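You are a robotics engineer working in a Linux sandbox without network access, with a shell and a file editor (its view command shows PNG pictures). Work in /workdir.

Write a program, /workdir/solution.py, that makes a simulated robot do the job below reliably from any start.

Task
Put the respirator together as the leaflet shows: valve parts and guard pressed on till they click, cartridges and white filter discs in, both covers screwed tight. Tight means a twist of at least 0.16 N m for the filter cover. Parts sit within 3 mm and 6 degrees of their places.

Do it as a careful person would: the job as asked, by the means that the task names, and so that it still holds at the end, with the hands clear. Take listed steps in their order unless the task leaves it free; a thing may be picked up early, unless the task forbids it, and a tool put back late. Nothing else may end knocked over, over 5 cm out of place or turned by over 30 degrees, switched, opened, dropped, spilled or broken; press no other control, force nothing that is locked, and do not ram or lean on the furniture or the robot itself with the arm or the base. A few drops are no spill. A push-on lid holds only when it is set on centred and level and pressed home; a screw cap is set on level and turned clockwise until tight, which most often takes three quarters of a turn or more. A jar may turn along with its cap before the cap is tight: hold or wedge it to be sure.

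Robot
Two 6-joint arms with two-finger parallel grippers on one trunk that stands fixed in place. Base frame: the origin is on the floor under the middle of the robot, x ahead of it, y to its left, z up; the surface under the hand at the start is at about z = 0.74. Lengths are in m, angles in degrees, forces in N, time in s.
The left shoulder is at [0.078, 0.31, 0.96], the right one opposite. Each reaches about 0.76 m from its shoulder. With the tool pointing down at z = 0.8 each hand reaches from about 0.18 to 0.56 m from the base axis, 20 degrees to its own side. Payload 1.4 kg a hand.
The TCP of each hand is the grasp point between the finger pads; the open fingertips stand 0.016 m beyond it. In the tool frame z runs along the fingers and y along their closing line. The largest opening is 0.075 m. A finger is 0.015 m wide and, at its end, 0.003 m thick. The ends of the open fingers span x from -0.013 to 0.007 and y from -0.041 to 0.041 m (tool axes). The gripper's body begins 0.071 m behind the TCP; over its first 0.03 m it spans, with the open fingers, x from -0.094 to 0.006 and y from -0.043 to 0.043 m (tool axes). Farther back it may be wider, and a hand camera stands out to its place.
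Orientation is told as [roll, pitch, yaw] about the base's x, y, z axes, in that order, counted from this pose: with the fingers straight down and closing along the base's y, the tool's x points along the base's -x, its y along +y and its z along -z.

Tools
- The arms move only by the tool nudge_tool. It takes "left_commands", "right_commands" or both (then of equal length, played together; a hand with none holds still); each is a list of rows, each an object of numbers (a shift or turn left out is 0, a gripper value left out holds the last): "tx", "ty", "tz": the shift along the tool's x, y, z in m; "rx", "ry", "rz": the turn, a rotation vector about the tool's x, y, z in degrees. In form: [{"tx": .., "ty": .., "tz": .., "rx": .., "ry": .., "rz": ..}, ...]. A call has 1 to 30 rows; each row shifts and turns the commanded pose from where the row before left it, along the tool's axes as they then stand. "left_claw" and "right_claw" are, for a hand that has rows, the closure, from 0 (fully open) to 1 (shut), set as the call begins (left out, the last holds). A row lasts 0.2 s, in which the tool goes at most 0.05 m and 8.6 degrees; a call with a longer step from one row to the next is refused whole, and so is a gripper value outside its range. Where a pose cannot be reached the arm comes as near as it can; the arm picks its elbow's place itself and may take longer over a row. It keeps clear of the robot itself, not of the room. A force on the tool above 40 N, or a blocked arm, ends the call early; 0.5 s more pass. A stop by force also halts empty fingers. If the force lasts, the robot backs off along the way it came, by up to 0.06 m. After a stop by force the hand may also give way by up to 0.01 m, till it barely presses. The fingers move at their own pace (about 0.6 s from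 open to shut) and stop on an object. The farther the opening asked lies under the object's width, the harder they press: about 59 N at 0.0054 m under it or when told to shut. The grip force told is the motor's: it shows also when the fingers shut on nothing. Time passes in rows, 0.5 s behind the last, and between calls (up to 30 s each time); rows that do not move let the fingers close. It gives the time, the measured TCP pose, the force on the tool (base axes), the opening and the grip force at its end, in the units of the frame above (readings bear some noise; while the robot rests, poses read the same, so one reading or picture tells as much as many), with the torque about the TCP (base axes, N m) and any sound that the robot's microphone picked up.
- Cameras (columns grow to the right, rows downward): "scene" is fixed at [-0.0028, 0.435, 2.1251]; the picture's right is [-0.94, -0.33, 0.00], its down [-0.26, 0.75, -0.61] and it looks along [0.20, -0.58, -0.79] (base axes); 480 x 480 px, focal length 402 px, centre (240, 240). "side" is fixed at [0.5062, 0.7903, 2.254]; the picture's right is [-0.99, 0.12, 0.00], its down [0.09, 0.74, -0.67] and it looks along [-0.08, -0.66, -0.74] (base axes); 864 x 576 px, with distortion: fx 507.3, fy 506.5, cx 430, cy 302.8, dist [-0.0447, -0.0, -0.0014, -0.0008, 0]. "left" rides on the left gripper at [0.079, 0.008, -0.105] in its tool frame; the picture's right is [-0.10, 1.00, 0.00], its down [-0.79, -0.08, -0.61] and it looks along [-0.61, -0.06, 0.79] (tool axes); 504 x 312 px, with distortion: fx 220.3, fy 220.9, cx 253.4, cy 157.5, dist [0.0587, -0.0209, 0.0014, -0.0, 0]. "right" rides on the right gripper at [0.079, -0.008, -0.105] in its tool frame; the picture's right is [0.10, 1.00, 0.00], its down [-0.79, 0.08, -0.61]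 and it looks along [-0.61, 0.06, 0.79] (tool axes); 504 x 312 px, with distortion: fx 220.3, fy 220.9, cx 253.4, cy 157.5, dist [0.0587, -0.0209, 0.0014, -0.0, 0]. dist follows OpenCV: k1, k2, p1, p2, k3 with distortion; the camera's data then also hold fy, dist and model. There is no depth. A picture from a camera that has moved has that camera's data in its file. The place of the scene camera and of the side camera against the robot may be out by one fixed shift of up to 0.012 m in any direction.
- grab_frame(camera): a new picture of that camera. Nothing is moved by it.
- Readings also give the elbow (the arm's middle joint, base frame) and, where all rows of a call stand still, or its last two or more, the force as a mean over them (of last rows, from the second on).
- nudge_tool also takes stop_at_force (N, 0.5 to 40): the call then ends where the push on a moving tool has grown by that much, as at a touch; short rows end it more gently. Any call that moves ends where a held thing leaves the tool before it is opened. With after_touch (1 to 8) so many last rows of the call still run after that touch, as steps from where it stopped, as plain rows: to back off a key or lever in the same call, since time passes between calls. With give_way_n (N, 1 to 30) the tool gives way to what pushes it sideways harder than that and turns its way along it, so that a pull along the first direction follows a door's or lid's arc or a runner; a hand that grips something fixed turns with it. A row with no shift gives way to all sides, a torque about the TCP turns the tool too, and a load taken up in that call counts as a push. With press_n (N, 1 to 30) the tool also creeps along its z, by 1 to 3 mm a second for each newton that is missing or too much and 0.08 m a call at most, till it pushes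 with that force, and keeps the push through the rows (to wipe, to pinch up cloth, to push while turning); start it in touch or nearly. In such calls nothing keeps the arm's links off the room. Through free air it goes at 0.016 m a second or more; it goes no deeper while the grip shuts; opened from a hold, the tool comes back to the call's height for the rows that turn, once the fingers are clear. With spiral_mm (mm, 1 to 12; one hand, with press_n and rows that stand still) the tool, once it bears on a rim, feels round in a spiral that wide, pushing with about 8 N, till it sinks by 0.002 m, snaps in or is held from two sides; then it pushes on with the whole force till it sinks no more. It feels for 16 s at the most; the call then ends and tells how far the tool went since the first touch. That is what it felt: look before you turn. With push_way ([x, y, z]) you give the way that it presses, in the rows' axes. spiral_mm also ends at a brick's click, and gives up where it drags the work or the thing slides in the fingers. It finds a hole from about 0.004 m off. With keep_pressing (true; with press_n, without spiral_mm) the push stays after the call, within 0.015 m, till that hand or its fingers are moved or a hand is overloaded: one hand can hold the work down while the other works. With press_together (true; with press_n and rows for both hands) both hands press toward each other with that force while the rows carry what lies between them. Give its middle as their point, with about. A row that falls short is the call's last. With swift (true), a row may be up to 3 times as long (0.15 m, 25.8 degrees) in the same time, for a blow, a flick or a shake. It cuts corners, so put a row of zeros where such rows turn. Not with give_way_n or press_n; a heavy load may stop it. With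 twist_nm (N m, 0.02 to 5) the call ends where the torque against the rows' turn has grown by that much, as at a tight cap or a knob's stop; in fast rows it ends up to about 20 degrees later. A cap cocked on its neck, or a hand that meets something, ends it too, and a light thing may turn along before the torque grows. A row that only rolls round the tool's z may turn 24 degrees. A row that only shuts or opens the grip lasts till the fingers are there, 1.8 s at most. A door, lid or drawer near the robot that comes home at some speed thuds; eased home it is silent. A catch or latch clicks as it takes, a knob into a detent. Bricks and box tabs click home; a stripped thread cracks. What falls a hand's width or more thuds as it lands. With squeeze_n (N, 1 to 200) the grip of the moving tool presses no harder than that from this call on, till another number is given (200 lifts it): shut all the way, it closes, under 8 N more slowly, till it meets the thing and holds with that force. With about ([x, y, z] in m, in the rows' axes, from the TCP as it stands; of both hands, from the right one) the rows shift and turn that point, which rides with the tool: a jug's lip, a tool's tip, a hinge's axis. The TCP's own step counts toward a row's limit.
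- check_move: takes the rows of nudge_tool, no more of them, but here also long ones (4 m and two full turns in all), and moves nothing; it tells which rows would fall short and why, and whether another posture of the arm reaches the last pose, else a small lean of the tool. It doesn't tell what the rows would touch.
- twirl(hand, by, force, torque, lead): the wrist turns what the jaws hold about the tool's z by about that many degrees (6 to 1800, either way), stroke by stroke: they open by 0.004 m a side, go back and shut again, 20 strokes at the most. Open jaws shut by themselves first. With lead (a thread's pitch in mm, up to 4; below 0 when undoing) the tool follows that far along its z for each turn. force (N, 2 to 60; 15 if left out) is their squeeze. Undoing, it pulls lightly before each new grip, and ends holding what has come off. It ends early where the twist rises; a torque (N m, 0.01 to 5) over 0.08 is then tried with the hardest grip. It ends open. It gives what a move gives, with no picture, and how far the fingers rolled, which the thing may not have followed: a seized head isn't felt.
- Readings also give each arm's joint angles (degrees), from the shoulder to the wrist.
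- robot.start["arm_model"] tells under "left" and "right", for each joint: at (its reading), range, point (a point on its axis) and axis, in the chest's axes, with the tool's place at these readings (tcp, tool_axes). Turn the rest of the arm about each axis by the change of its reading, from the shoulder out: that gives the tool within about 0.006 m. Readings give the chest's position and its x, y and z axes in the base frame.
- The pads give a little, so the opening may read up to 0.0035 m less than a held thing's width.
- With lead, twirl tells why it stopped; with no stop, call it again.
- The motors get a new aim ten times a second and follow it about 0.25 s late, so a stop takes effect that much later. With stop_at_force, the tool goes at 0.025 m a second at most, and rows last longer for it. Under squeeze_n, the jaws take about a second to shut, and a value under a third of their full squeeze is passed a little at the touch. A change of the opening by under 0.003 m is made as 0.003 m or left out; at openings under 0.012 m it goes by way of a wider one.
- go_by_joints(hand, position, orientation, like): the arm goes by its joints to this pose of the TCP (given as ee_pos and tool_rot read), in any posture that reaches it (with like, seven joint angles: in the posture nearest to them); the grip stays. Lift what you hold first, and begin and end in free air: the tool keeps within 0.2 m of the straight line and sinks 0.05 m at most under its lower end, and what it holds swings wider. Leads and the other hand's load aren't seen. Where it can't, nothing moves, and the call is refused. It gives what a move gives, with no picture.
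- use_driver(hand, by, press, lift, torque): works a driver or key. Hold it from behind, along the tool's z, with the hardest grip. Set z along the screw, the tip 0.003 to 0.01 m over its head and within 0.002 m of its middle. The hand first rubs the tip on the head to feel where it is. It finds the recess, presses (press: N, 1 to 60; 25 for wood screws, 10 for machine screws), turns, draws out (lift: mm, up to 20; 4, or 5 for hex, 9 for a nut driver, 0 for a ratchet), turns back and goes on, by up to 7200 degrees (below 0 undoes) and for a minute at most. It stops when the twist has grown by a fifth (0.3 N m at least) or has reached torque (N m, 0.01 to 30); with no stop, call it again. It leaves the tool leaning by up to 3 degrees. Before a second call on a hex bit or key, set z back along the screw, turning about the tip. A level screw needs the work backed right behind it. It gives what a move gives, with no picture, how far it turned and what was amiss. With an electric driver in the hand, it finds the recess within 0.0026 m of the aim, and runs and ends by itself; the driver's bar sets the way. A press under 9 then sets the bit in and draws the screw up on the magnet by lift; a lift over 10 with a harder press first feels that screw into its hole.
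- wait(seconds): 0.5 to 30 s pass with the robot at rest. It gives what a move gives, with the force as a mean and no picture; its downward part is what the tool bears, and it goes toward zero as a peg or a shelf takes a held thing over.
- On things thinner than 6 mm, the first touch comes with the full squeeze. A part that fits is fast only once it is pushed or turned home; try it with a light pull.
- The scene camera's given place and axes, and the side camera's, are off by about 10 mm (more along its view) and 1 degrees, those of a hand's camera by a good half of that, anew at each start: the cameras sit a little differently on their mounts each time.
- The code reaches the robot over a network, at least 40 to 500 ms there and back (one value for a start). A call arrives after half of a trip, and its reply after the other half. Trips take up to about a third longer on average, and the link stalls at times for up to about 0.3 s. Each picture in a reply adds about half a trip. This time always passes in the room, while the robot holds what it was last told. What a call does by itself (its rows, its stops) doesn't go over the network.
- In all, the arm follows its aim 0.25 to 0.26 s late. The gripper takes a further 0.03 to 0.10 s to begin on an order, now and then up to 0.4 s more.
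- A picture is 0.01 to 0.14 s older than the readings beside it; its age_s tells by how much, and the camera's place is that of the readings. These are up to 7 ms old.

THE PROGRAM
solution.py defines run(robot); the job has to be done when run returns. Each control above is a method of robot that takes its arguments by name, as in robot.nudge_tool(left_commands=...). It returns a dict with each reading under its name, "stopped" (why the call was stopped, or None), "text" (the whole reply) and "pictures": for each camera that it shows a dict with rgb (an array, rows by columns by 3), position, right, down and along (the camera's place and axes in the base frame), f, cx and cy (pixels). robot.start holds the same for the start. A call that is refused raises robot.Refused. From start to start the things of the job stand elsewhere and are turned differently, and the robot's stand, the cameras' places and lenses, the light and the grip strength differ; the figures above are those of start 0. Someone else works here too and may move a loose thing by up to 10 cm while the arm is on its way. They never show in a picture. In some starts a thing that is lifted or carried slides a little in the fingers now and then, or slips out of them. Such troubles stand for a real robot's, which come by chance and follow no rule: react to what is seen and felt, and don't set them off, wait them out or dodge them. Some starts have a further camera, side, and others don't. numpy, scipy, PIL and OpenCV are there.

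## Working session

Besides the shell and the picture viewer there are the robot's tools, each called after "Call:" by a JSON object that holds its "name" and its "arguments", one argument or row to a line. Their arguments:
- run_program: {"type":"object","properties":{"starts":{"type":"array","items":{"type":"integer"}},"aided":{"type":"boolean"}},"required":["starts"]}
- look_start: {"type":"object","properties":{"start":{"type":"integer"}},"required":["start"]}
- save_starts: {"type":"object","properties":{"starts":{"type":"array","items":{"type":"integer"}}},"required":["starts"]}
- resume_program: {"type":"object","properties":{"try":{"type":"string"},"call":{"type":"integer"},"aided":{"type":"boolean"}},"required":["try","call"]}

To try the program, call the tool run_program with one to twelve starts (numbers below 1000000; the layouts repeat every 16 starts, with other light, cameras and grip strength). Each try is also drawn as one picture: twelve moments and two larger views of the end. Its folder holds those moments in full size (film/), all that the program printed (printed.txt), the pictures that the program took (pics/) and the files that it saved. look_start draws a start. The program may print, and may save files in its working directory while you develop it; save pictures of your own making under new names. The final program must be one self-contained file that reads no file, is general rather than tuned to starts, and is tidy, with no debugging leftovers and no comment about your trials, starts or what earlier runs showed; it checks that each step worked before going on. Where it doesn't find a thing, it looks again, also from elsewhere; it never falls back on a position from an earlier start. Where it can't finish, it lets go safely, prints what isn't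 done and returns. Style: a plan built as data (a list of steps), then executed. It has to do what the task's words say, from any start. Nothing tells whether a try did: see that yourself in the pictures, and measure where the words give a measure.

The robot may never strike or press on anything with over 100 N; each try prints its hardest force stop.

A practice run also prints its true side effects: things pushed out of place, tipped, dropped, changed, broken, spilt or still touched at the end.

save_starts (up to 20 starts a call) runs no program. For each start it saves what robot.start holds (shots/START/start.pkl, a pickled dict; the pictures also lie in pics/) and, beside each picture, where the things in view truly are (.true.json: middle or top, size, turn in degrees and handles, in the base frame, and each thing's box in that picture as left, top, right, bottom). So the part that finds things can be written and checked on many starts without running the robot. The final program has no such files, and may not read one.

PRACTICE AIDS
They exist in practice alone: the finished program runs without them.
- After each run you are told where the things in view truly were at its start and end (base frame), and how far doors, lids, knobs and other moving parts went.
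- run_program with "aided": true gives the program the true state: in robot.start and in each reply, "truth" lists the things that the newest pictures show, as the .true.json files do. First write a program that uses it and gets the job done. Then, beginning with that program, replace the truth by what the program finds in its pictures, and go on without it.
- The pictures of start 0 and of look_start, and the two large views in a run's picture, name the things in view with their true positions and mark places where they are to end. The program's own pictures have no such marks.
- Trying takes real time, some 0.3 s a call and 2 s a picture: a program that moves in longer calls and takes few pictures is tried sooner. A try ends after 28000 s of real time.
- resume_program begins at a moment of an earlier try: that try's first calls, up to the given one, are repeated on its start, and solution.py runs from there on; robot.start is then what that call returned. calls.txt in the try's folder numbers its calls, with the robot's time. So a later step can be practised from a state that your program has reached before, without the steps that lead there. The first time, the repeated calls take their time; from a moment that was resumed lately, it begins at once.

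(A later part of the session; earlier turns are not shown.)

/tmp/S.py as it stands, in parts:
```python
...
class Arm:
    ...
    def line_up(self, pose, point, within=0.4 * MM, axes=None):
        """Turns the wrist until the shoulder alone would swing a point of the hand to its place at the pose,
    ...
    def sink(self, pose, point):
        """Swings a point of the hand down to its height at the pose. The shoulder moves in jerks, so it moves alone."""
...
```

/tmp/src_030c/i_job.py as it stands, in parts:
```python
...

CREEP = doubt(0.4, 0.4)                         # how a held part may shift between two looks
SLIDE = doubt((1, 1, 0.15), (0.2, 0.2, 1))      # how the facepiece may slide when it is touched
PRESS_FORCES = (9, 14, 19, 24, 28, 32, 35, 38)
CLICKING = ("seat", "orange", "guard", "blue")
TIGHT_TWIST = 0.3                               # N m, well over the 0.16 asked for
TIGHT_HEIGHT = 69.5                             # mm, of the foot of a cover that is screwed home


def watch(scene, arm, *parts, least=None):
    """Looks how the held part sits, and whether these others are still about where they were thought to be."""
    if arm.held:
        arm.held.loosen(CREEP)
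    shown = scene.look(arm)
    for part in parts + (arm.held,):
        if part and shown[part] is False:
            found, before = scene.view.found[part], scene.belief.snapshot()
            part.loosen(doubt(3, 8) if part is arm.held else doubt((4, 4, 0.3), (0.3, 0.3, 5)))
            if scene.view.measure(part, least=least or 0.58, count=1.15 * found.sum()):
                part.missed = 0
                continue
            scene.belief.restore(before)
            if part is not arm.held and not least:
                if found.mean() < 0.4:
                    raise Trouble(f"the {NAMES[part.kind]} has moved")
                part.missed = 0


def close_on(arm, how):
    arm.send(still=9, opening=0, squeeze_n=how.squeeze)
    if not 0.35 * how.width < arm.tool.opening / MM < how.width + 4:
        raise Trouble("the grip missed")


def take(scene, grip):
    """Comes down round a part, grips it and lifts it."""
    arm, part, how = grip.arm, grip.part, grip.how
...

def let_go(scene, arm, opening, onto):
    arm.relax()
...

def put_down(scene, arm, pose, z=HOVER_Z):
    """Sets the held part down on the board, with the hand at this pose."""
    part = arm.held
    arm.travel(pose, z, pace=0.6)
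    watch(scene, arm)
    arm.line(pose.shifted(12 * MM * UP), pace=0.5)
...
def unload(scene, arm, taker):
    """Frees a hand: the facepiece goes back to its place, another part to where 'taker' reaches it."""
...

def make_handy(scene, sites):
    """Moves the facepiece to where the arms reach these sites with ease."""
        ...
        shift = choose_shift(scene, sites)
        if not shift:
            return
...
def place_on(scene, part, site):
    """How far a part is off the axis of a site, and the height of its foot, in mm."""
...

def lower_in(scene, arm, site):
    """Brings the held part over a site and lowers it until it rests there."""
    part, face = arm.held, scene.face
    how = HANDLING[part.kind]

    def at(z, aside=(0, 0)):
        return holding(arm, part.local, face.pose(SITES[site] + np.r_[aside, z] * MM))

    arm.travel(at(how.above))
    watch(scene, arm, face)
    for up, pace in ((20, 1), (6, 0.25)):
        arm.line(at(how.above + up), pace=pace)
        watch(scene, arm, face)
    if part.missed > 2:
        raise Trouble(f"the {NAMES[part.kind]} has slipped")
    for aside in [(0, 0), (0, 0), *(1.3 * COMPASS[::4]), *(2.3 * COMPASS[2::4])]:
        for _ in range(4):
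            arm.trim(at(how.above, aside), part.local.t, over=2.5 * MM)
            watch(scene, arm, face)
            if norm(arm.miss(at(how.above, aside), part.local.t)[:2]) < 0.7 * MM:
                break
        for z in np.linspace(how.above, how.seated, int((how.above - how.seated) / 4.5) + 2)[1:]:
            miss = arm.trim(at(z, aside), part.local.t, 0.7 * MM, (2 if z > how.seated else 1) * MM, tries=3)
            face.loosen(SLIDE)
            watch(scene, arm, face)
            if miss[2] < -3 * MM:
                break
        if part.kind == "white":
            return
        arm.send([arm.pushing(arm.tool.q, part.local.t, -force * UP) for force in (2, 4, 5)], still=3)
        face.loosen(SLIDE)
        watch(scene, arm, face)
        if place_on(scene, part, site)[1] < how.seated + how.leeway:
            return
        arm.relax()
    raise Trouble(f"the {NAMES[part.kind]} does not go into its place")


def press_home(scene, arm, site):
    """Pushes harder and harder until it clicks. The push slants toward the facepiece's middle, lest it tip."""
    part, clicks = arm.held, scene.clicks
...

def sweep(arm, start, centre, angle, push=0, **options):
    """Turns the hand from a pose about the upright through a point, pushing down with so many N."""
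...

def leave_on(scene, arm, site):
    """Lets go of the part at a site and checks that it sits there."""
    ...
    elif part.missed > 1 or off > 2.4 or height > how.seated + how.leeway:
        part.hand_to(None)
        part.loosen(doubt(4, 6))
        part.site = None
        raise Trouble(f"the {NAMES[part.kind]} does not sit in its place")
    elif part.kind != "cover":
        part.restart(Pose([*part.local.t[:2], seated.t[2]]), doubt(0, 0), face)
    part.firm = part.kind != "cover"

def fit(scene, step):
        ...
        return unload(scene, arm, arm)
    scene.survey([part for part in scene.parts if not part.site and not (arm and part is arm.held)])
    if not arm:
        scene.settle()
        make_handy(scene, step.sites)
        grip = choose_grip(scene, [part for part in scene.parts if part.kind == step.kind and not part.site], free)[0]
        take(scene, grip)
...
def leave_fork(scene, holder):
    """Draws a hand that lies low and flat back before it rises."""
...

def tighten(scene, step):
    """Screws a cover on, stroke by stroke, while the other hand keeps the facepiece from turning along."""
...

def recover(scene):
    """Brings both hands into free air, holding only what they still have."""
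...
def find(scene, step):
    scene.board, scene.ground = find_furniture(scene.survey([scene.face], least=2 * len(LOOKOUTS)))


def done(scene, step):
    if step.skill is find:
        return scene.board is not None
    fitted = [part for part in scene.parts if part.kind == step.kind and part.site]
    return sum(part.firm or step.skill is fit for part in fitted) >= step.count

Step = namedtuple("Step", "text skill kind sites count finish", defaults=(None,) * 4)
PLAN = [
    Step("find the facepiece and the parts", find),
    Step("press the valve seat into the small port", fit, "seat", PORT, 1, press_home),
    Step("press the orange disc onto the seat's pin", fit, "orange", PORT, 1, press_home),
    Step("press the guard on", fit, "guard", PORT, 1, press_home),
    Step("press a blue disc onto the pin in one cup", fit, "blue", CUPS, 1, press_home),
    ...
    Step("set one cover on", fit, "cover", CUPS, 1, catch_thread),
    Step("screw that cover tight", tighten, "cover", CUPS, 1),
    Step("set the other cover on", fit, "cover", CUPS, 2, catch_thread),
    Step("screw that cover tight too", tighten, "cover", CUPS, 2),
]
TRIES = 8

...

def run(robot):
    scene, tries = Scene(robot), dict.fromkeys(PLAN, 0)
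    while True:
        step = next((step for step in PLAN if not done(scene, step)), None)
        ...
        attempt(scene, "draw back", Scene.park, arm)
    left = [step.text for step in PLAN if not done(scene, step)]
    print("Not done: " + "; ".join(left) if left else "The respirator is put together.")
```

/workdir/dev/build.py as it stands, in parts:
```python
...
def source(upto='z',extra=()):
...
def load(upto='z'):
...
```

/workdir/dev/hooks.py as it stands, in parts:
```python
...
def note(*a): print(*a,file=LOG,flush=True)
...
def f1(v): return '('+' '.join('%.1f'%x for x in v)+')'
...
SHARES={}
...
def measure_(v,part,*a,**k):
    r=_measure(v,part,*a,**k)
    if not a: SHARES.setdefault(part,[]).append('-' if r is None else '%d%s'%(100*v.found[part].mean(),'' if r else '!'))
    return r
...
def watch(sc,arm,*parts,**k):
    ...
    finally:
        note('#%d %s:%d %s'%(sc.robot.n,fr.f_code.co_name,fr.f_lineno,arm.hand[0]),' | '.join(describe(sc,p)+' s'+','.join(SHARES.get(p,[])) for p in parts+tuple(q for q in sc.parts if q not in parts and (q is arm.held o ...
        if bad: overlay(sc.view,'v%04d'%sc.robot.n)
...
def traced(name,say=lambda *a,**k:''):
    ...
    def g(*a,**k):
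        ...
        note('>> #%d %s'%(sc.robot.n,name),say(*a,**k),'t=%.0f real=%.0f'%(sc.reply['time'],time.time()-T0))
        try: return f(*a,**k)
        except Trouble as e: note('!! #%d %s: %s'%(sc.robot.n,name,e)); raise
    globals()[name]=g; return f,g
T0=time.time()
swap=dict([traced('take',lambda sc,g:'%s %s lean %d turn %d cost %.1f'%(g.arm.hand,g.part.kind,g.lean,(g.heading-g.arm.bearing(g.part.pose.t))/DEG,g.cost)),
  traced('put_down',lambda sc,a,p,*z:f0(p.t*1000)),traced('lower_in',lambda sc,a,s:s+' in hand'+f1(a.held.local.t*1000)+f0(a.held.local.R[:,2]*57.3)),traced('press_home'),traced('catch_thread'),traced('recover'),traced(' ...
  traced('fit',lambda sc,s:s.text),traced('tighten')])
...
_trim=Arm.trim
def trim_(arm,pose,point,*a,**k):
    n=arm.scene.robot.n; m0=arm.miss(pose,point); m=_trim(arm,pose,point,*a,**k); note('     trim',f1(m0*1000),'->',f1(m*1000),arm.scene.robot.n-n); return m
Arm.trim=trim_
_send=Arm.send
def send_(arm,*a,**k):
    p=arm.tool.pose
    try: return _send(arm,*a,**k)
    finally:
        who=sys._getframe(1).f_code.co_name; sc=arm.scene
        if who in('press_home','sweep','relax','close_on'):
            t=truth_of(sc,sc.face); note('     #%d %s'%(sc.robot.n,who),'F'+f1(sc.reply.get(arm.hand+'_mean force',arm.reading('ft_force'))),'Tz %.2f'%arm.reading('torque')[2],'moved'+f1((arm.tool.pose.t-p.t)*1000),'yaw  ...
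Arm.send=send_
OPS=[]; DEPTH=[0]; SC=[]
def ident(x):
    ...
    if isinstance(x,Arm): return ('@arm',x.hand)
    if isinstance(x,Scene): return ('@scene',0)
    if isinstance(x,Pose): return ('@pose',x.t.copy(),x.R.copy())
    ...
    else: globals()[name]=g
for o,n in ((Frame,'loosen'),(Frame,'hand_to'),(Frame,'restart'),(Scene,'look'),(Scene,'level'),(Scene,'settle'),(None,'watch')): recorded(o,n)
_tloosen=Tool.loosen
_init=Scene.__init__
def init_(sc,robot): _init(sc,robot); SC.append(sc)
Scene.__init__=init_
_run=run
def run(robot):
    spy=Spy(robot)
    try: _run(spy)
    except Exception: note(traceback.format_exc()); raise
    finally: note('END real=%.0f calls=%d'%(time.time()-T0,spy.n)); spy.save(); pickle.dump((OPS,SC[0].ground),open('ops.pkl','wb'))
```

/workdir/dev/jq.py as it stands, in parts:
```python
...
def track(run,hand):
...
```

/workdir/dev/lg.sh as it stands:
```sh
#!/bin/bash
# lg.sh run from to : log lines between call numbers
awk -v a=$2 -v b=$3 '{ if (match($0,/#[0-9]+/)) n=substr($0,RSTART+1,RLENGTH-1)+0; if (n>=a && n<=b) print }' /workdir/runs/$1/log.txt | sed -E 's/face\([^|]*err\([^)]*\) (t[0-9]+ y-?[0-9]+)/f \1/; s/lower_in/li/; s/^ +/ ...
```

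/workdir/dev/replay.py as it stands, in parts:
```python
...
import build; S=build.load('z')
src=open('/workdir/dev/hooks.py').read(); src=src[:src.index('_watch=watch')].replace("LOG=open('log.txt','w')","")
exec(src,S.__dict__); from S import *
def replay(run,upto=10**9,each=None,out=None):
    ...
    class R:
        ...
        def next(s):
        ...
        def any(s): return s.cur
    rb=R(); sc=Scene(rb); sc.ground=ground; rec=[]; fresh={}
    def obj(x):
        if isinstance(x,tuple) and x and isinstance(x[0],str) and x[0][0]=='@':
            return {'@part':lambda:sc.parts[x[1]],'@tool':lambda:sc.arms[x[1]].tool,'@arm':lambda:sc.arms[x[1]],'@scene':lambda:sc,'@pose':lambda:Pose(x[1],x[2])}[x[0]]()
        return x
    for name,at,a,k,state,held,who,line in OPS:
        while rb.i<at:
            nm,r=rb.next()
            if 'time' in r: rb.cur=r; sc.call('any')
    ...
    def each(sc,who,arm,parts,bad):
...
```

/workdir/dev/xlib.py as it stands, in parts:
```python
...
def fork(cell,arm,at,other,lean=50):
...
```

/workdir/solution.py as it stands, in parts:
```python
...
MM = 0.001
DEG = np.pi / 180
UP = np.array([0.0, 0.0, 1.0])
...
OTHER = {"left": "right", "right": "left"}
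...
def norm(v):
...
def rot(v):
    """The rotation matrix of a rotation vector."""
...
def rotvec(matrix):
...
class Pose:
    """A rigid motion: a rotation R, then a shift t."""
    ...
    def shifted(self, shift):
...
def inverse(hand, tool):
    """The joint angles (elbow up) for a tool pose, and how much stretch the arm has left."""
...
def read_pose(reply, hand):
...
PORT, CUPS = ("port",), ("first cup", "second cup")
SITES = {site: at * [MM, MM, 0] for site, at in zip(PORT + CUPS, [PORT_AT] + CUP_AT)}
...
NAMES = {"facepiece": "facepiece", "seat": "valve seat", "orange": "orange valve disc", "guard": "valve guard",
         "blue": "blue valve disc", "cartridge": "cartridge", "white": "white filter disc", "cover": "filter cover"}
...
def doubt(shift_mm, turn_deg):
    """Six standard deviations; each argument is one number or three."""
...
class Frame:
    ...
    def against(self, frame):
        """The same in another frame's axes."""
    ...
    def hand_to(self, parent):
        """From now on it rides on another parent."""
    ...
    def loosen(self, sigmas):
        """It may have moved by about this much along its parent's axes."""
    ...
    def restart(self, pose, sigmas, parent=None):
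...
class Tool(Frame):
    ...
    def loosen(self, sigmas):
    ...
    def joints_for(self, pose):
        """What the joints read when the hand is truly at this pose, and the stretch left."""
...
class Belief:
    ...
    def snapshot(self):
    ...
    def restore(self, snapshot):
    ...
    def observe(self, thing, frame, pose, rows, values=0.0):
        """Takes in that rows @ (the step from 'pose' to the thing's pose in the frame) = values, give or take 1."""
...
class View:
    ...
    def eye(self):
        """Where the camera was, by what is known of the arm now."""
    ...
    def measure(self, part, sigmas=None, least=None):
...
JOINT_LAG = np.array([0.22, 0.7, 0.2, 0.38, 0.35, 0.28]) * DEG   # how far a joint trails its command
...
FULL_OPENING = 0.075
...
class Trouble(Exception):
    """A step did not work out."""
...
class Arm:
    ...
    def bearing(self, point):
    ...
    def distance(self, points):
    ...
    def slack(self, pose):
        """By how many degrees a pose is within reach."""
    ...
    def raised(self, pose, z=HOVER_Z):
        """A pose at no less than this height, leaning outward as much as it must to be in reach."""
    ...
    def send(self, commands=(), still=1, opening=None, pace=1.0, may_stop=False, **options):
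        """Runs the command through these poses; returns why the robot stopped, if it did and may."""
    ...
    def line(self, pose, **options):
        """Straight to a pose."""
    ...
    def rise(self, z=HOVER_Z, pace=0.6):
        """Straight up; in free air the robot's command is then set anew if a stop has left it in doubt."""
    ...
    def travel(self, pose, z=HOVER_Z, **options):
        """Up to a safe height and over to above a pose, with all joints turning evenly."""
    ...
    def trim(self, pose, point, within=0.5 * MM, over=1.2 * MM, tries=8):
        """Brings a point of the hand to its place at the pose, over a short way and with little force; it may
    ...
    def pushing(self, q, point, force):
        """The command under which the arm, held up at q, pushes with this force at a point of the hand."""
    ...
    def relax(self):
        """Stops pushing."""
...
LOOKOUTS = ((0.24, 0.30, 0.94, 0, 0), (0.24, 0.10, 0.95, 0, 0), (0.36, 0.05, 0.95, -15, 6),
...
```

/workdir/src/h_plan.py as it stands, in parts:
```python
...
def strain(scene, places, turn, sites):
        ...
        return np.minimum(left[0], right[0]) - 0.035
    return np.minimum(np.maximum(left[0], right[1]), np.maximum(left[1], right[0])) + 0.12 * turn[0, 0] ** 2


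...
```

```bash
cd /workdir && cat > /tmp/ed.py <<'E'
def edit(f,*pairs):
    s=open(f).read()
    for a,b in pairs:
        assert s.count(a)==1,(f,a[:60],s.count(a)); s=s.replace(a,b)
    open(f,'w').write(s)
def between(f,a,b):
    s=open(f).read(); i=s.index(a); return s[i:s.index(b,i)]
E
cp /tmp/ed.py dev/ed.py && python3 - <<'E'
import sys; sys.path.insert(0,'dev'); from ed import *
edit('src/h_plan.py',('''    return np.minimum(np.maximum(left[0], right[1]), np.maximum(left[1], right[0])) + 0.12 * turn[0, 0] ** 2
''','''    askew = (turn @ rot(-6 * DEG * UP))[0, 0] ** 2      # the cups should stand side by side, one for each hand
    return np.minimum(np.maximum(left[0], right[1]), np.maximum(left[1], right[0])) + 0.14 * askew
'''))
f='src/i_job.py'
edit(f,(between(f,'CREEP =','def close_on'),'''CREEP = doubt(0.4, 0.4)                         # how a held part may shift between two looks
SLIDE = doubt((1, 1, 0.15), (0.2, 0.2, 1))      # how the facepiece may slide when it is touched
PRESS_FORCES = (9, 14, 19, 24, 28, 32, 35, 38)
CLICKING = ("seat", "orange", "guard", "blue")
# Where to try a part that does not go in: so many mm outward from the arm, and to the left.
TRIALS = ((0, 0), (1.1, 0), (0.3, 1.3), (0.3, -1.3), (-1.2, 0), (0, 0), (1.8, 1.5), (1.8, -1.5), (-1.5, 1.7), (-1.5, -1.7))
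THREAD, PITCH = 720 * DEG, 3 * MM
TIGHT_TWIST = 0.3                               # N m, well over the 0.16 asked for
TIGHT_HEIGHT = 69.5                             # mm, of the foot of a cover that is screwed home


def watch(scene, arm, *parts):
    """Looks how the held part sits, and whether these others are still about where they were thought to be."""
    if arm.held:
        arm.held.loosen(CREEP)
    shown = scene.look(arm)
    for part in parts + (arm.held,):
        found = scene.view.found.get(part)
        if found is None or shown[part] is None or shown[part] and found.mean() > 0.66:
            continue
        before = scene.belief.snapshot()
        if part is arm.held:
            part.loosen(doubt(3, 8))
        else:
            (part.parent or part).loosen(doubt((4, 4, 0.3), (0.3, 0.3, 5)))
        if not scene.view.measure(part, least=0.58, count=1.15 * found.sum()):
            scene.belief.restore(before)
            if part is arm.held and not shown[part]:
                continue
            if found.mean() < 0.4 and not shown[part]:
                raise Trouble(f"the {NAMES[part.kind]} has moved")
        part.missed = 0


'''),
(between(f,'def close_on','def let_go'),'''def come_round(scene, grip):
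    """From just above a part, comes down round it and grips it."""
    arm, part, how = grip.arm, grip.part, grip.how
    clear = how.top - how.low
    arm.trim(grip_pose(grip, clear + 5), TIP, 1.5 * MM, 3 * MM, tries=4)
    watch(scene, arm, part)
    arm.line_up(grip_pose(grip, clear - 1), TIP, 0.6 * MM)
    arm.sink(grip_pose(grip, clear - 2), TIP)
    for up in np.linspace(clear - 2, 0, int((clear - 2) / 8) + 2)[1:]:
        arm.trim(grip_pose(grip, up), TIP, MM, (3 if up else 1.2) * MM, tries=3 if up else 6)
    watch(scene, arm, part)
    if norm(arm.miss(grip_pose(grip), TIP)) > 3.5 * MM:
        raise Trouble("the fingers do not get round the " + NAMES[part.kind])
    arm.send(still=9, opening=0, squeeze_n=how.squeeze)
    if not 0.35 * how.width < arm.tool.opening / MM < how.width + 4:
        raise Trouble("the grip missed")


def take(scene, grip):
    """Goes to a part, grips it and lifts it."""
    arm, part, how = grip.arm, grip.part, grip.how
    scene.park(scene.arms[OTHER[arm.hand]])
    arm.release = min((how.width + 2 * how.gap) * MM, FULL_OPENING)
    arm.travel(grip_pose(grip), opening=arm.release)
    watch(scene, arm, part)
    for up, pace in ((35, 1), (8, 0.3)):
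        arm.line(arm.raised(grip_pose(grip, how.top - how.low + up), 0), pace=pace)
        watch(scene, arm, part)
    come_round(scene, grip)
    part.hand_to(arm.tool)
    part.loosen(doubt((0.7, 1.5, 0.7), 3 if how.width < 35 else 1))
    arm.held, part.site = part, None
    watch(scene, arm)
    arm.rise(arm.tool.pose.t[2] + 0.055, pace=0.4)
    watch(scene, arm)


'''),
('''    part = arm.held
    arm.travel(pose, z, pace=0.6)
''','''    part, inward = arm.held, np.r_[arm.pivot - pose.t[:2], 0] / arm.distance(pose.t)
    pose = max((pose.shifted(inward * way * MM) for way in range(0, 21, 4)),
               key=lambda each: min(arm.slack(each.shifted(12 * MM * UP)), 1))
    arm.travel(pose, z, pace=0.6)
'''),
(between(f,'def make_handy','        if not shift'),'''def make_handy(scene, sites, limit):
    """Moves the facepiece to where the arms reach these sites with ease."""
    for _ in range(3):
        shift = choose_shift(scene, sites, limit)
'''),
(between(f,'def lower_in','def press_home'),'''def lower_in(scene, arm, site):
    """Brings the held part over a site and lowers it until it rests there."""
    part, face = arm.held, scene.face
    how = HANDLING[part.kind]
    near, inside = min(how.above, how.entry + 5.5), max(how.entry - 3, how.seated - 1)

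    def at(z, aside=(0, 0)):
        point = face.pose(SITES[site] + UP * z * MM)
        return holding(arm, part.local, point + rot(UP * arm.bearing(point)) @ [*aside, 0] * MM)

    def descend(start, end, aside=(0, 0)):
        for z in np.linspace(start, end, int(np.ceil((start - end) / 5)) + 1)[1:]:
            miss = arm.trim(at(z, aside), part.local.t, 0.7 * MM, (2 if z > how.seated else 1) * MM, tries=3)
            watch(scene, arm, face)
            if miss[2] < -3 * MM:
                return

    arm.travel(at(how.above))
    watch(scene, arm, face)
    for up, pace in ((20, 1), (6, 0.25)):
        arm.line(arm.raised(at(how.above + up), 0), pace=pace)
        watch(scene, arm, face)
    if part.missed > 2:
        raise Trouble(f"the {NAMES[part.kind]} has slipped")
    if how.above > near:
        arm.trim(at(how.above + 1), part.local.t, over=2.5 * MM)
        watch(scene, arm, face)
        descend(how.above, near + 4)
    for aside in TRIALS:
        arm.trim(at(near, aside), part.local.t, 2 * MM, 2.5 * MM, tries=4)
        for _ in range(4):
            watch(scene, arm, face)
            if arm.line_up(at(how.entry, aside), part.local.t):
                break
        arm.sink(at(inside), part.local.t)
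        watch(scene, arm, face)
        if part.kind == "white":
            return
        if place_on(scene, part, site)[1] < how.entry - 1:
            descend(max(inside, how.seated), how.seated)
        arm.send([arm.pushing(arm.tool.q, part.local.t, -force * UP) for force in (2, 4, 5)], still=3)
        face.loosen(0.4 * SLIDE)
        watch(scene, arm, face)
        if place_on(scene, part, site)[1] < how.seated + how.leeway:
            return
        arm.relax()
    raise Trouble(f"the {NAMES[part.kind]} does not go into its place")


'''),
(between(f,'def sweep','def leave_on'),'''def sweep(arm, start, centre, angle, push=0, step=STROKE_STEP, **options):
    """Turns the hand from a pose about the upright through a point, pushing down with so many N."""
    q, lag, commands = arm.tool.q, 0, []
    for part in np.linspace(0, angle, int(np.ceil(abs(angle) / step - 0.01)) + 1)[1:]:
        turn = rot(UP * part)
        before, q = q, arm.tool.joints_for(Pose(centre + turn @ (start.t - centre), turn @ start.R))[0]
        lag = np.clip(lag + 2 * (q - before), -JOINT_LAG, JOINT_LAG)
        commands.append(arm.pushing(q + lag, TIP, -push * UP))
    return arm.send(commands, still=2, pace=1.12, **options)


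def catch_thread(scene, arm, site):
    """An easy grip lets the cover settle level; after a first little turn it stays on."""
    cover = arm.held
    arm.send(still=4, opening=0, squeeze_n=TURNING.squeeze)
    cover.loosen(doubt(0.7, 2))
    watch(scene, arm, scene.face)
    cover.turned = 30 * DEG
    sweep(arm, arm.tool.pose, cover.pose.t, -cover.turned, push=4, step=4 * DEG)
    scene.face.loosen(doubt((2, 2, 0.15), (0.2, 0.2, 3)))


def disown(part, why):
    """Takes it that a part only lies loose on the facepiece."""
    part.hand_to(None)
    part.loosen(doubt(4, 6))
    part.site = None
    raise Trouble(f"the {NAMES[part.kind]} {why}")


'''),
(between(f,'''        part.hand_to(None)
        part.loosen(doubt(4, 6))
        part.site = None
        raise Trouble(f"the {NAMES[part.kind]} does not sit''','    part.firm = part.kind'),'''        disown(part, "does not sit in its place")
    elif part.kind == "cover":
        part.restart(seated, doubt((0.2, 0.2, 0.7), 0.2), face)
    else:
        part.restart(Pose([*part.local.t[:2], seated.t[2]]), doubt(0, 0), face)
'''),
('''    scene.survey([part for part in scene.parts if not part.site and not (arm and part is arm.held)])
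''','''    scene.survey([part for part in scene.parts if not part.site and not (arm and part is arm.held)
                  and (part.seen or part.kind in (step.kind, "facepiece"))])
'''),
('''        make_handy(scene, step.sites)
''','''        make_handy(scene, step.sites, 0.5 if any(part.kind == "white" and part.site for part in scene.parts) else 0.468)
'''),
(between(f,'def tighten','def recover'),'''def set_fork(scene, holder, fork, cover):
    """Slides a hand's open fingers round a cover from the side, without gripping it."""
    holder.release = FULL_OPENING
    holder.travel(fork_pose(scene, *fork, 60), opening=FULL_OPENING)
    for back, pace in ((60, 0.7), (30, 0.4), (12, 0.2), (0, 0.2)):
        holder.line(fork_pose(scene, *fork, back), pace=pace)
        watch(scene, holder, cover)
        holder.line_up(fork_pose(scene, *fork, back), TIP, 0.8 * MM, holder.tool.pose.R[:, 1:2].T)
    if norm(holder.miss(fork_pose(scene, *fork), TIP)) > 12 * MM:
        raise Trouble("the fork does not get round the cover")


def stroke(scene, strokes, cover, other, undo=False):
    """Grips a cover, turns it, lets go and rises. Returns the angle, and whether the twist ended it."""
    arm, face = strokes.arm, scene.face
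    first, last = (strokes.last, strokes.first) if undo else (strokes.first, strokes.last)
    grip = Grip(0, arm, cover, None, TURNING, first, strokes.lean)
    ready = grip_pose(grip, TURNING.top - TURNING.low + 9)
    back = rotvec(arm.tool.pose.R @ ready.R.T)[2]
    if abs(back) > 10 * DEG:
        turn, centre = rot(UP * back), ready(TIP)
        sweep(arm, Pose(centre + turn @ (ready.t - centre), turn @ ready.R), centre, -back, step=8 * DEG)
    else:
        arm.line(ready, pace=0.4)
    watch(scene, arm, cover)
    come_round(scene, grip)
    if undo or cover.turned + first - last > THREAD - 30 * DEG:
        arm.send(still=4, opening=0, squeeze_n=30)
    start, gripped = arm.tool.pose, cover.against(arm.tool)[0]
    stop = sweep(arm, start, cover.pose.t, last - first, push=4, may_stop=True, **{} if undo else {"twist_nm": TIGHT_TWIST})
    arm.relax()
    angle = -rotvec(arm.tool.pose.R @ start.R.T)[2]
    cover.turned += angle
    cover.loosen(doubt((0, 0, abs(angle) / (2 * np.pi) * PITCH / MM), 0))
    face.loosen(doubt((8, 8, 0.15), (0.2, 0.2, 6)))
    scene.belief.observe(cover, arm.tool, gripped, np.eye(6)[:2] / MM)
    arm.send(still=4, opening=FULL_OPENING)
    watch(scene, strokes.holder, other)
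    clear = arm.tool.pose
    for up in (8, 16, 25):
        arm.trim(clear.shifted(UP * up * MM), TIP, 2 * MM, 4 * MM, tries=2)
    return angle, "torque" in str(stop)


def tighten(scene, step):
    """Screws a cover on, stroke by stroke, while the other hand keeps the facepiece from turning along."""
    for arm in scene.arms.values():
        if arm.held:
            unload(scene, arm, arm)
    scene.survey([scene.face] + scene.covers)
    plans = [(choose_strokes(scene, cover.site), cover) for cover in scene.covers if not cover.tight]
    if not any(plan[0] for plan in plans):
        make_handy(scene, CUPS, 0.44)
        raise Trouble("the facepiece had to be moved for the hands to get at the cover")
    strokes, cover = min((plan for plan in plans if plan[0]), key=lambda plan: plan[0].score)
    arm, holder, other = strokes.arm, strokes.holder, next(each for each in scene.covers if each is not cover)
    scene.park(holder)
    arm.release = FULL_OPENING
    arm.travel(at_site(scene, cover.site, TURNING_Z, strokes.first, strokes.lean), opening=FULL_OPENING)
    watch(scene, arm, cover, other)
    set_fork(scene, holder, strokes.fork, other)
    stops = 0
    while stops < 2:
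        if cover.turned > THREAD + 400 * DEG:
            disown(cover, "has not caught its thread")
        angle, stopped = stroke(scene, strokes, cover, other)
        if not stopped and angle < 15 * DEG:
            raise Trouble("the hand does not turn")
        stops = stopped * (1 + stops * (angle < 25 * DEG))
    watch(scene, arm, cover)
    if place_on(scene, cover, cover.site)[1] > TIGHT_HEIGHT + 3.5:
        for _ in range(int(cover.turned / (strokes.first - strokes.last)) + 2):
            stroke(scene, strokes, cover, other, undo=True)
        disown(cover, "was cocked")
    cover.restart(Pose(SITES[cover.site] + UP * TIGHT_HEIGHT * MM), doubt((0.2, 0.2, 0.7), 0.2), scene.face)
    cover.tight = True
    arm.rise()
    leave_fork(scene, holder)
    scene.park(holder)


'''),
('''least=2 * len(LOOKOUTS)))
''','''least=2 * len(LOOKOUTS)))
    scene.survey(scene.parts)
'''),
('sum(part.firm or step.skill is fit for','sum(part.tight or step.skill is fit for'),
(between(f,'    Step("screw that cover tight", ',']\nTRIES'),'''    Step("set the other cover on", fit, "cover", CUPS, 2, catch_thread),
    Step("screw one cover tight", tighten, "cover", CUPS, 1),
    Step("screw the other cover tight", tighten, "cover", CUPS, 2),
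'''),
('''    left = [step.text for step in PLAN if not done(scene, step)]
''','''    left = [step.text for step in PLAN if not done(scene, step)]
    if scene.pops:
        left.append("keep the valve parts clicked in (one was heard to pop)")
'''),
('''def run(robot):
    scene, tries = Scene(robot), dict.fromkeys(PLAN, 0)
''','''def run(robot):
    scene, tries = Scene(robot), dict.fromkeys(PLAN, 0)
'''))

# hooks: state snapshots and resuming
f='dev/hooks.py'
edit(f,("if who in('press_home','sweep','relax','close_on'):","if who in('press_home','sweep','relax','come_round','catch_thread'):"),
("fr.f_code.co_name=='leave_on' and q.site and not q.firm))),","q.site and not q.firm))),"),
("""        try: return f(*a,**k)
        except Trouble as e: note('!!""","""        if name in('fit','tighten'): STATES[sc.robot.n]=dump_state(sc)
        try: return f(*a,**k)
        except Trouble as e: note('!!"""),
("T0=time.time()\n","""T0=time.time(); STATES={}; RESUME=None
def dump_state(sc):
    F=sc.belief.frames; ix=lambda x:None if x is None else F.index(x)
    fr=[{k:(('@',v.t.copy(),v.R.copy()) if isinstance(v,Pose) else v) for k,v in vars(f).items() if k not in('belief','parent','camera','slot')} for f in F]
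    return dict(cov=sc.belief.cov.copy(),fr=fr,par=[ix(f.parent) for f in F],held={h:ix(a.held) for h,a in sc.arms.items()},ground=sc.ground,cmd={h:(a.command.t,a.command.R,a.command_known) for h,a in sc.arms.items()})
def load_state(sc,d):
    F=sc.belief.frames; sc.belief.cov=d['cov']; sc.ground=d['ground']; sc.board=Pose()
    for f,v,p in zip(F,d['fr'],d['par']):
        vars(f).update({k:Pose(x[1],x[2]) if isinstance(x,tuple) else x for k,x in v.items()}); f.parent=None if p is None else F[p]
    for h,a in sc.arms.items():
        a.held=None if d['held'][h] is None else F[d['held'][h]]; a.command=Pose(*d['cmd'][h][:2]); a.command_known=d['cmd'][h][2]
        note('resumed',h,'joints off',(inverse(h,read_pose(sc.reply,h))[0]-a.tool.q)/DEG)
"""),
("traced('catch_thread'),","traced('catch_thread'),traced('set_fork'),traced('stroke',lambda sc,s,c,o,**k:'%s lean %d %d deg, turned %d fork %d'%(s.arm.hand,s.lean,(s.first-s.last)/DEG+.5,c.turned/DEG,s.fork[2])),"),
("Arm.trim=trim_\n","""Arm.trim=trim_
def wrap_(name):
    f=getattr(Arm,name)
    def g(arm,pose,point,*a,**k):
        n=arm.scene.robot.n; m0=arm.miss(pose,point); r=f(arm,pose,point,*a,**k); b=rot(-UP*arm.bearing(pose.t))
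        if arm.scene.robot.n>n: note('     '+name,f1(b@m0*1000),'->',f1(b@arm.miss(pose,point)*1000),arm.scene.robot.n-n)
        return r
    setattr(Arm,name,g)
wrap_('line_up'); wrap_('sink')
"""),
("m=_trim(arm,pose,point,*a,**k); note('     trim',f1(m0*1000),'->',f1(m*1000),","m=_trim(arm,pose,point,*a,**k); b=rot(-UP*arm.bearing(pose.t)); note('     trim',f1(b@m0*1000),'->',f1(b@m*1000),"),
("def init_(sc,robot): _init(sc,robot); SC.append(sc)","""def init_(sc,robot):
    _init(sc,robot)
    if RESUME:
        import base64,zlib; load_state(sc,pickle.loads(zlib.decompress(base64.b85decode(RESUME))))
    STATES['first']=dump_state(sc); SC.append(sc)"""),
("(Scene,'settle'),","(Scene,'settle'),(Belief,'observe'),"),
("    if isinstance(x,Scene): return","    if isinstance(x,Belief): return ('@belief',0)\n    if isinstance(x,Scene): return"),
("open('ops.pkl','wb'))","open('ops.pkl','wb')); pickle.dump(STATES,open('states.pkl','wb'))"),
("    if not a: SHARES","    if not a: SHARES"),
)
edit('dev/replay.py',("'@scene':lambda:sc,","'@scene':lambda:sc,'@belief':lambda:sc.belief,"),
("exec(src,S.__dict__); from S import *","exec(src,S.__dict__); H=open('/workdir/dev/hooks.py').read(); exec(H[H.index('def dump_state'):H.index('swap=dict')],S.__dict__); S.note=lambda *a:None; from S import *"),
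("rec=[]; fresh={}\n","rec=[]; fresh={}\n    if run>='031' and (st:=pickle.load(open(f'/workdir/runs/{run}/states.pkl','rb'))['first'])['ground'] is not None: load_state(sc,st)\n"),
("    return sc\ndef true_rel","    while rb.n<upto<10**9 and rb.i<len(L):\n        nm,r=rb.next()\n        if 'time' in r: rb.cur=r; sc.call('any')\n    return sc\ndef true_rel"),
("    for name,at,a,k,state,held,who,line in OPS:\n","    for name,at,a,k,state,held,who,line in OPS:\n        if sum('refused' not in x[2] for x in L[1:at])>=upto+(each is not None): break\n"))
open('dev/res.py','w').write('''"""res.py run call [extra.py] : builds solution.py so that it resumes this run at this call"""
import sys,os,pickle,base64,zlib; sys.path.insert(0,'/workdir/dev'); os.environ['FIRMW']='1'
run,n=sys.argv[1],int(sys.argv[2]); cache=f'/tmp/state_{run}_{n}.pkl'
if os.path.exists(f'/workdir/runs/{run}/states.pkl'): st=pickle.load(open(f'/workdir/runs/{run}/states.pkl','rb'))[n]
elif os.path.exists(cache): st=pickle.load(open(cache,'rb'))
else:
    from replay import *
    sc=replay(run,n)
    for p in sc.parts: p.firm=bool(p.site)
    sys.argv=sys.argv[:3]; import importlib.util as U; src=open('/workdir/dev/jq.py').read(); exec(src[src.index('def track'):src.index('if __name__')])
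    for h,a in sc.arms.items(): a.command=[c for k,_,c,_,_ in track(run,h) if k<=n][-1]; a.command_known=True
    st=dump_state(sc); pickle.dump(st,open(cache,'wb')); print([(p.kind,p.site,p.seen) for p in sc.parts])
import build
open('/workdir/solution.py','w').write(build.source('z',['/workdir/dev/hooks.py']+sys.argv[3:])+'\\nRESUME=%r\\n'%base64.b85encode(zlib.compress(pickle.dumps(st))))
''')
E
export OMP_NUM_THREADS=1; grep -n "set one cover" runs/030_start23/log.txt | head -1; python3 dev/res.py 030_start23 677 && sed -n '675,680p' runs/030_start23/calls.txt | cut -c1-150; head -3 runs/030_start23/calls.txt | cut -c1-200; python3 -c "
import ast;ast.parse(open('solution.py').read())"; ls -la solution.py
```

```text
412:>> #677 fit set one cover on t=762 real=987
1 0.8 s go_by_joints
2 3.6 s nudge_tool
3 4.5 s go_by_joints
-rw-r--r-- 1 agent agent 93063 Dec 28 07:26 solution.pyTraceback (most recent call last):
  File "/workdir/dev/res.py", line 8, in <module>
    sc=replay(run,n)
  File "/workdir/dev/replay.py", line 7, in replay
    L=pickle.load(open(f'/workdir/runs/{run}/log.pkl','rb')); OPS,ground=pickle.load(open(f'/workdir/runs/{run}/ops.pkl','rb'))
                  ~~~~^^^^^^^^^^^^^^^^^^^^^^^^^^^^^^^^^^^^^
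FileNotFoundError: [Errno 2] No such file or directory: '/workdir/runs/<function run at 0x7f3176c5b100>/log.pkl'
```

```bash
cd /workdir && sed -i 's/run,n=sys.argv\[1\]/RUN,n=sys.argv[1]/; s/{run}/{RUN}/g; s/replay(run,n)/replay(RUN,n)/; s/track(run,h)/track(RUN,h)/; s/sys.argv=sys.argv\[:3\]; import importlib.util as U; //' dev/res.py; export OMP_NUM_THREADS=1; python3 dev/res.py 030_start23 677; wc -l runs/030_start23/calls.txt; python3 - <<'E'
import pickle
L=pickle.load(open('/workdir/runs/030_start23/log.pkl','rb')); n=0; m=0
for name,kw,r in L[1:]:
    n+='refused' not in r
    if 672<=n<=680: print(n,name,r.get('time'))
E
grep -E " (75[89]|76[0-4])\.[0-9] s" runs/030_start23/calls.txt; cut -d' ' -f4 runs/030_start23/calls.txt | sort | uniq -c
```

```text
[('facepiece', None, 162), ('cover', None, 64), ('cover', None, 80), ('cartridge', 'second cup', 54), ('cartridge', 'first cup', 131), ('white', 'first cup', 96), ('white', 'second cup', 51), ('blue', 'first cup', 58), ('blue', 'second cup', 23), ('orange', 'port', 14), ('guard', 'port', 39), ('seat', 'port', 38)]
1645 runs/030_start23/calls.txt
672 grab_frame None
673 nudge_tool 758.5
674 nudge_tool 760.3
675 grab_frame None
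676 nudge_tool 761.9
677 grab_frame None
678 check_move None
679 nudge_tool 765.8
680 grab_frame None
673 758.5 s nudge_tool
674 760.3 s nudge_tool
675 760.3 s grab_frame
676 761.9 s nudge_tool
677 762.0 s grab_frame
678 763.0 s check_move
     25 check_move
      2 go_by_joints
    479 grab_frame
   1139 nudge_tool
```

Call:
{"name": "resume_program", "arguments": {
  "try": "030_start23",
  "call": 676,
  "aided": true
}}

```text
start 23: the program ran to its end; ended at 3163 s after 1550 calls; force stops 0; side effects: none; picture: runs/031_start23/film.png
truly, at the start (base frame, m): respirator facepiece middle [0.506, -0.087, 0.787], turned 91.0 degrees; filter cartridge middle [0.481, 0.075, 0.761], turned -79.0 degrees; white filter disc middle [0.42, 0.215, 0.758], turned -90.0 degrees; filter cartridge middle [0.372, -0.224, 0.761], turned -114.0 degrees; white filter disc middle [0.42, -0.315, 0.758], turned -90.0 degrees; valve seat middle [0.4, 0.044, 0.76], turned 140.0 degrees; orange valve disc middle [0.383, -0.07, 0.754], turned -5.0 degrees; valve guard middle [0.375, -0.125, 0.765], turned -90.0 degrees; blue valve disc middle [0.302, 0.028, 0.746], turned -164.0 degrees; filter cover middle [0.451, 0.308, 0.761], turned 72.0 degrees; blue valve disc middle [0.461, -0.426, 0.746], turned 93.0 degrees; filter cover middle [0.641, -0.325, 0.762], turned -130.0 degrees; respirator board middle [0.47, -0.05, 0.748], turned -90.0 degrees
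truly, at the end (base frame, m): respirator facepiece middle [0.394, -0.065, 0.787], turned 72.0 degrees; filter cartridge middle [0.399, -0.017, 0.827], turned -110.0 degrees; white filter disc middle [0.399, -0.017, 0.843], turned -135.0 degrees; filter cartridge middle [0.37, -0.107, 0.827], turned -111.0 degrees; white filter disc middle [0.372, -0.107, 0.843], turned -68.0 degrees; valve seat middle [0.443, -0.081, 0.811], turned 99.0 degrees; valve guard middle [0.443, -0.081, 0.816], turned -104.0 degrees; filter cover middle [0.399, -0.016, 0.834], turned 12.0 degrees; blue valve disc middle [0.369, -0.108, 0.808], turned 127.0 degrees; filter cover middle [0.369, -0.108, 0.834], turned -109.0 degrees
screw one cover tight: the filter cover has moved
screw one cover tight: the filter cover has moved
screw one cover tight: the filter cover has moved
screw one cover tight: the filter cover has moved
screw one cover tight: the filter cover has moved
screw one cover tight: the filter cover has moved
screw the other cover tight: the filter cover has moved
screw the other cover tight: the filter cover has moved
screw the other cover tight: cannot find the facepiece
screw the other cover tight: cannot find the facepiece
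screw the other cover tight: cannot find the facepiece
screw the other cover tight: cannot find the facepiece
screw the other cover tight: cannot find the facepiece
screw the other cover tight: cannot find the facepiece
Not done: screw the other cover tight
```

```bash
cd /workdir; head -3 runs/031_start23/log.txt; grep -E '^(>>|!!)|heard|END' runs/031_start23/log.txt | sed -E 's/in hand.*t=/t=/' | cut -c1-120 | head -70; python3 dev/wh.py 031_start23
```

```text
resumed left joints off [ 0.  -0.1  0.1 -0.   0.   0. ]
resumed right joints off [ 0. -0. -0.  0.  0.  0.]
>> #0 fit set one cover on t=762 real=812
>> #0 fit set one cover on t=762 real=812
>> #1 take left cover lean 8 turn 0 cost 6.7 t=762 real=814
>> #28 lower_in first cup t=792 real=841
>> #149 catch_thread  t=908 real=1045
>> #157 fit set the other cover on t=917 real=1062
>> #159 take right cover lean 32 turn 0 cost 23.0 t=923 real=1065
>> #194 put_down (404 -221 776) t=963 real=1103
>> #211 fit set the other cover on t=987 real=1140
>> #214 take right cover lean 8 turn 0 cost 5.5 t=990 real=1144
>> #240 lower_in second cup t=1018 real=1170
>> #271 catch_thread  t=1046 real=1217
>> #279 tighten  t=1056 real=1234
>> #282 set_fork  t=1065 real=1243
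>> #293 stroke left lean 0 162 deg, turned 29 fork 76 t=1079 real=1254
>> #319 stroke left lean 0 162 deg, turned 191 fork 76 t=1115 real=1299
!! #345 stroke: the filter cover has moved
!! #345 tighten: the filter cover has moved
>> #345 recover  t=1153 real=1351
>> #350 tighten  t=1162 real=1364
>> #356 set_fork  t=1181 real=1378
>> #367 stroke left lean 0 162 deg, turned 191 fork 76 t=1195 real=1391
>> #393 stroke left lean 0 162 deg, turned 351 fork 76 t=1234 real=1455
>> #430 stroke left lean 0 162 deg, turned 513 fork 76 t=1287 real=1549
!! #455 stroke: the filter cover has moved
!! #455 tighten: the filter cover has moved
>> #455 recover  t=1322 real=1612
>> #460 tighten  t=1332 real=1627
>> #466 set_fork  t=1350 real=1642
>> #478 stroke left lean 0 162 deg, turned 513 fork 76 t=1366 real=1654
!! #506 stroke: the filter cover has moved
!! #506 tighten: the filter cover has moved
>> #506 recover  t=1404 real=1708
>> #511 tighten  t=1412 real=1720
>> #517 set_fork  t=1431 real=1734
>> #528 stroke left lean 0 162 deg, turned 513 fork 76 t=1445 real=1746
!! #555 stroke: the filter cover has moved
!! #555 tighten: the filter cover has moved
>> #555 recover  t=1480 real=1796
>> #560 tighten  t=1489 real=1808
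>> #566 set_fork  t=1508 real=1822
>> #580 stroke left lean 0 162 deg, turned 513 fork 76 t=1526 real=1835
>> #609 stroke left lean 0 162 deg, turned 674 fork 76 t=1567 real=1883
!! #638 stroke: the filter cover has moved
!! #638 tighten: the filter cover has moved
>> #638 recover  t=1608 real=1937
>> #643 tighten  t=1617 real=1950
>> #649 set_fork  t=1636 real=1963
>> #667 stroke left lean 0 162 deg, turned 674 fork 76 t=1658 real=1980
!! #690 stroke: the filter cover has moved
!! #690 tighten: the filter cover has moved
>> #690 recover  t=1687 real=2022
>> #696 tighten  t=1696 real=2031
>> #702 set_fork  t=1716 real=2045
>> #721 stroke left lean 0 162 deg, turned 674 fork 76 t=1738 real=2062
>> #748 stroke left lean 0 162 deg, turned 739 fork 76 t=1774 real=2105
>> #780 tighten  t=1819 real=2144
>> #783 set_fork  t=1829 real=2151
>> #811 stroke right lean 0 162 deg, turned 29 fork 76 t=1862 real=2174
>> #835 stroke right lean 0 162 deg, turned 191 fork 76 t=1896 real=2219
>> #863 stroke right lean 0 162 deg, turned 352 fork 76 t=1938 real=2293
>> #896 stroke right lean 0 162 deg, turned 514 fork 76 t=1985 real=2369
!! #922 stroke: the filter cover has moved
!! #922 tighten: the filter cover has moved
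>> #922 recover  t=2024 real=2433
>> #928 tighten  t=2033 real=2445
>> #933 set_fork  t=2050 real=2455
>> #952 stroke right lean 0 162 deg, turned 514 fork 76 t=2073 real=2469
>> #985 stroke right lean 0 162 deg, turned 675 fork 76 t=2119 real=2532
!! #1013 stroke: the filter cover has moved
!! #1013 tighten: the filter cover has moved
031_start23 0 3:(-0.5 0.5) 112:(0.6 -0.4) 240:(-0.4 -1.5) 359:(-0.5 -0.7) 530:(-2.4 -2.8) 723:(-2.2 -0.8) 931:(-1.3 1.3) 1056:(-0.8 0.1) 1126:(-0.8 0.1) 1195:(-0.8 0.1) 1264:(-0.8 0.1) 1334:(-0.8 0.1) 1401:(-0.8 0.1) 1469:(-0.8 0.1) 1538:(-0.8 0.1)
031_start23 1 3:(-0.7 1.5) 112:(0.4 0.5) 240:(-0.7 1.5) 359:(3.2 -0.1) 530:(4.1 2.0) 723:(-0.8 1.2) 931:(0.1 1.2) 1056:(1.3 -2.1) 1126:(1.3 -2.1) 1195:(1.3 -2.1) 1264:(1.3 -2.1) 1334:(1.3 -2.1) 1401:(1.3 -2.1) 1469:(1.3 -2.1) 1538:(1.3 -2.1)
```

```bash
cd /workdir && dev/lg.sh 031_start23 28 157 175 | sed -E 's/descend:[0-9]+/de/; s/li:[0-9]+/li/; s/ y300//; s/ w6[0-9.]+$//' | awk 'NR<48 || NR>150'
```

```text
#28 take:1505 l cove(455 304 813) t7 err(5 -4 -0) t8 s77 F(0 0 -3)
>> #28 li first cup in hand(2.9 0.6 25.7)(-8 -2 -57) t=792 real=841
#31 li l f t0 y87 s77 | cove on(0.7 -0.2 131.7) t0.9 true(1.5 0.6 131.5) t1 y301 s86 F(-6 5 -1)
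#33 li l f t0 y87 s76 | cove on(1.5 0.2 118.6) t0.6 true(1.5 0.6 117.5) t1 y301 s83 F(5 -4 0)
#35 li l f t0 y87 s74 | cove on(-1.4 -1.8 107.3) t0.4 true(-1.4 -1.5 107.5) t2 s87 F(1 -0 1)
 trim (-2.3 -0.1 -4.4) -> (-0.5 0.1 0.5) 2
#38 li l f t0 y87 s77 | cove on(-0.3 -0.4 102.5) t0.7 true(-0.4 -0.5 101.5) t1 s87 F(-2 2 -0)
 trim (-0.5 -0.0 -5.1) -> (-0.3 -0.0 -1.6) 3
#42 de l f t0 y87 s73 | cove on(-0.1 -0.2 98.7) t1.0 true(-0.5 0.5 98.5) t1 s89 F(-2 1 -1)
 trim (-0.2 -0.1 -6.0) -> (-0.4 -0.1 1.6) 2
#45 de l f t0 y87 s80 | cove on(-0.3 -0.5 91.4) t1.6 true(-0.4 -0.5 90.5) t0 s88 F(-4 5 -2)
 trim (-0.5 -0.1 -3.4) -> (-0.2 -0.1 -0.1) 3
#49 de l f t0 y87 s73 | cove on(0.0 -0.1 87.9) t1.7 true(-0.5 0.5 87.5) t0 s91 F(3 -2 -0)
 trim (0.0 -0.1 -3.9) -> (-1.2 0.2 1.0) 3
#53 li l f t0 y87 s75 | cove on(-0.6 -0.6 83.2) t1.8 true(-1.4 -0.5 82.5) t0 s85 F(-2 2 -1)
 line_up (-0.8 0.1 -4.7) -> (-1.6 0.1 -4.1) 6
#60 li l f t0 y87 s76 | cove on(-1.0 -1.2 82.4) t1.6 true(-0.4 -1.5 81.5) t0 s87 F(2 -1 1)
 sink (-1.5 -0.0 -7.0) -> (-1.7 -0.0 -2.8) 3
#64 li l f t0 y87 s75 | cove on(-1.1 -1.3 78.8) t2.0 true(-0.4 -1.5 78.5) t1 s87 F(-5 4 2)
#66 li l f t0 y87 s78 | cove on(-1.1 -1.3 78.8) t1.9 true(-0.4 -1.5 78.5) t1 s89 F(1 -0 5)
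 #67 relax F(5.0 -4.0 2.3) Tz -0.01 moved(0.2 -0.1 0.7) yaw -0 w68.8 g28
 trim (-0.9 0.0 4.5) -> (-0.3 0.0 1.2) 2
#70 li l f t0 y87 s76 | cove on(-0.5 -0.9 82.2) t1.6 true(-0.4 -1.5 80.5) t0 s91 F(0 -1 -2)
 line_up (0.1 -0.2 -3.7) -> (-1.4 -0.1 -3.7) 2
#73 li l f t0 y87 s75 | cove on(-1.5 -2.0 82.1) t1.3 true(-1.3 -2.5 80.5) t0 s91 F(3 -1 -0)
 sink (-2.5 -0.1 -6.6) -> (-2.5 -0.1 -3.0) 3
#77 li l f t0 y87 s78 | cove on(-1.7 -2.0 78.9) t1.7 true(-1.3 -2.5 78.5) t0 s89 F(-4 4 3)
#79 li l f t0 y87 s76 | cove on(-1.9 -1.9 78.6) t2.4 true(-1.3 -2.5 77.5) t1 s93 F(1 -1 6)
 #80 relax F(4.7 -3.8 2.0) Tz -0.01 moved(0.1 -0.2 0.6) yaw -0 w68.8 g28
 trim (-2.8 1.6 4.8) -> (-1.7 -0.4 0.4) 3
#84 li l f t0 y87 s77 | cove on(-0.1 -2.3 83.3) t2.1 true(0.7 -2.4 82.5) t1 s90 F(1 -2 -1)
 sink (-1.8 -1.4 -7.8) -> (-2.0 -1.3 -3.5) 3
#88 li l f t0 y87 s78 | cove on(-0.3 -2.3 79.2) t2.4 true(-0.3 -2.5 78.5) t1 s89 F(-0 1 3)
#90 li l f t0 y87 s80 | cove on(-0.3 -2.2 79.2) t2.2 true(-0.3 -3.5 78.5) t1 s89 F(2 -2 6)
 #91 relax F(1.0 -1.1 0.5) Tz 0.05 moved(-0.1 -0.2 0.7) yaw -0 w68.8 g27
 trim (-1.8 -2.2 4.0) -> (-0.3 -0.2 1.1) 2
#94 li l f t0 y87 s75 | cove on(-0.8 0.3 82.3) t2.0 true(-0.4 -1.5 80.5) t1 s88 F(-2 1 -2)
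 line_up (0.1 -0.5 -3.8) -> (-2.8 -0.3 -4.0) 6
#101 li l f t0 y87 s73 | cove on(-2.8 -2.0 82.3) t1.5 true(-2.3 -2.6 81.5) t0 s87 F(3 -2 -1)
 line_up (-3.0 -0.4 -3.9) -> (-1.6 -0.3 -4.2) 6
#108 li l f t0 y87 s74 | cove on(-2.0 -0.8 82.7) t1.8 true(-1.4 -1.5 81.5) t0 s89 F(1 -2 -1)
 sink (-1.8 1.0 -7.3) -> (-2.6 1.1 -3.0) 3
#112 li l f t0 y87 s82 | cove on(-2.5 -1.3 78.8) t1.9 true(-2.4 -1.6 78.5) t0 s87 F(-1 1 4)
#114 li l f t1 y87 s76 | cove on(-2.4 -0.9 78.4) t2.0 true(-2.3 -2.6 77.5) t0 s90 F(4 -4 6)
 #115 relax F(3.4 -3.7 1.7) Tz -0.01 moved(0.2 -0.2 0.9) yaw -0 w68.8 g27
 trim (-3.9 1.4 4.7) -> (-0.9 -0.6 1.4) 1
#117 li l f t0 y87 s79 | cove on(1.2 -0.1 82.1) t1.9 true(1.6 -1.4 80.5) t1 s89 F(3 -3 -1)
```

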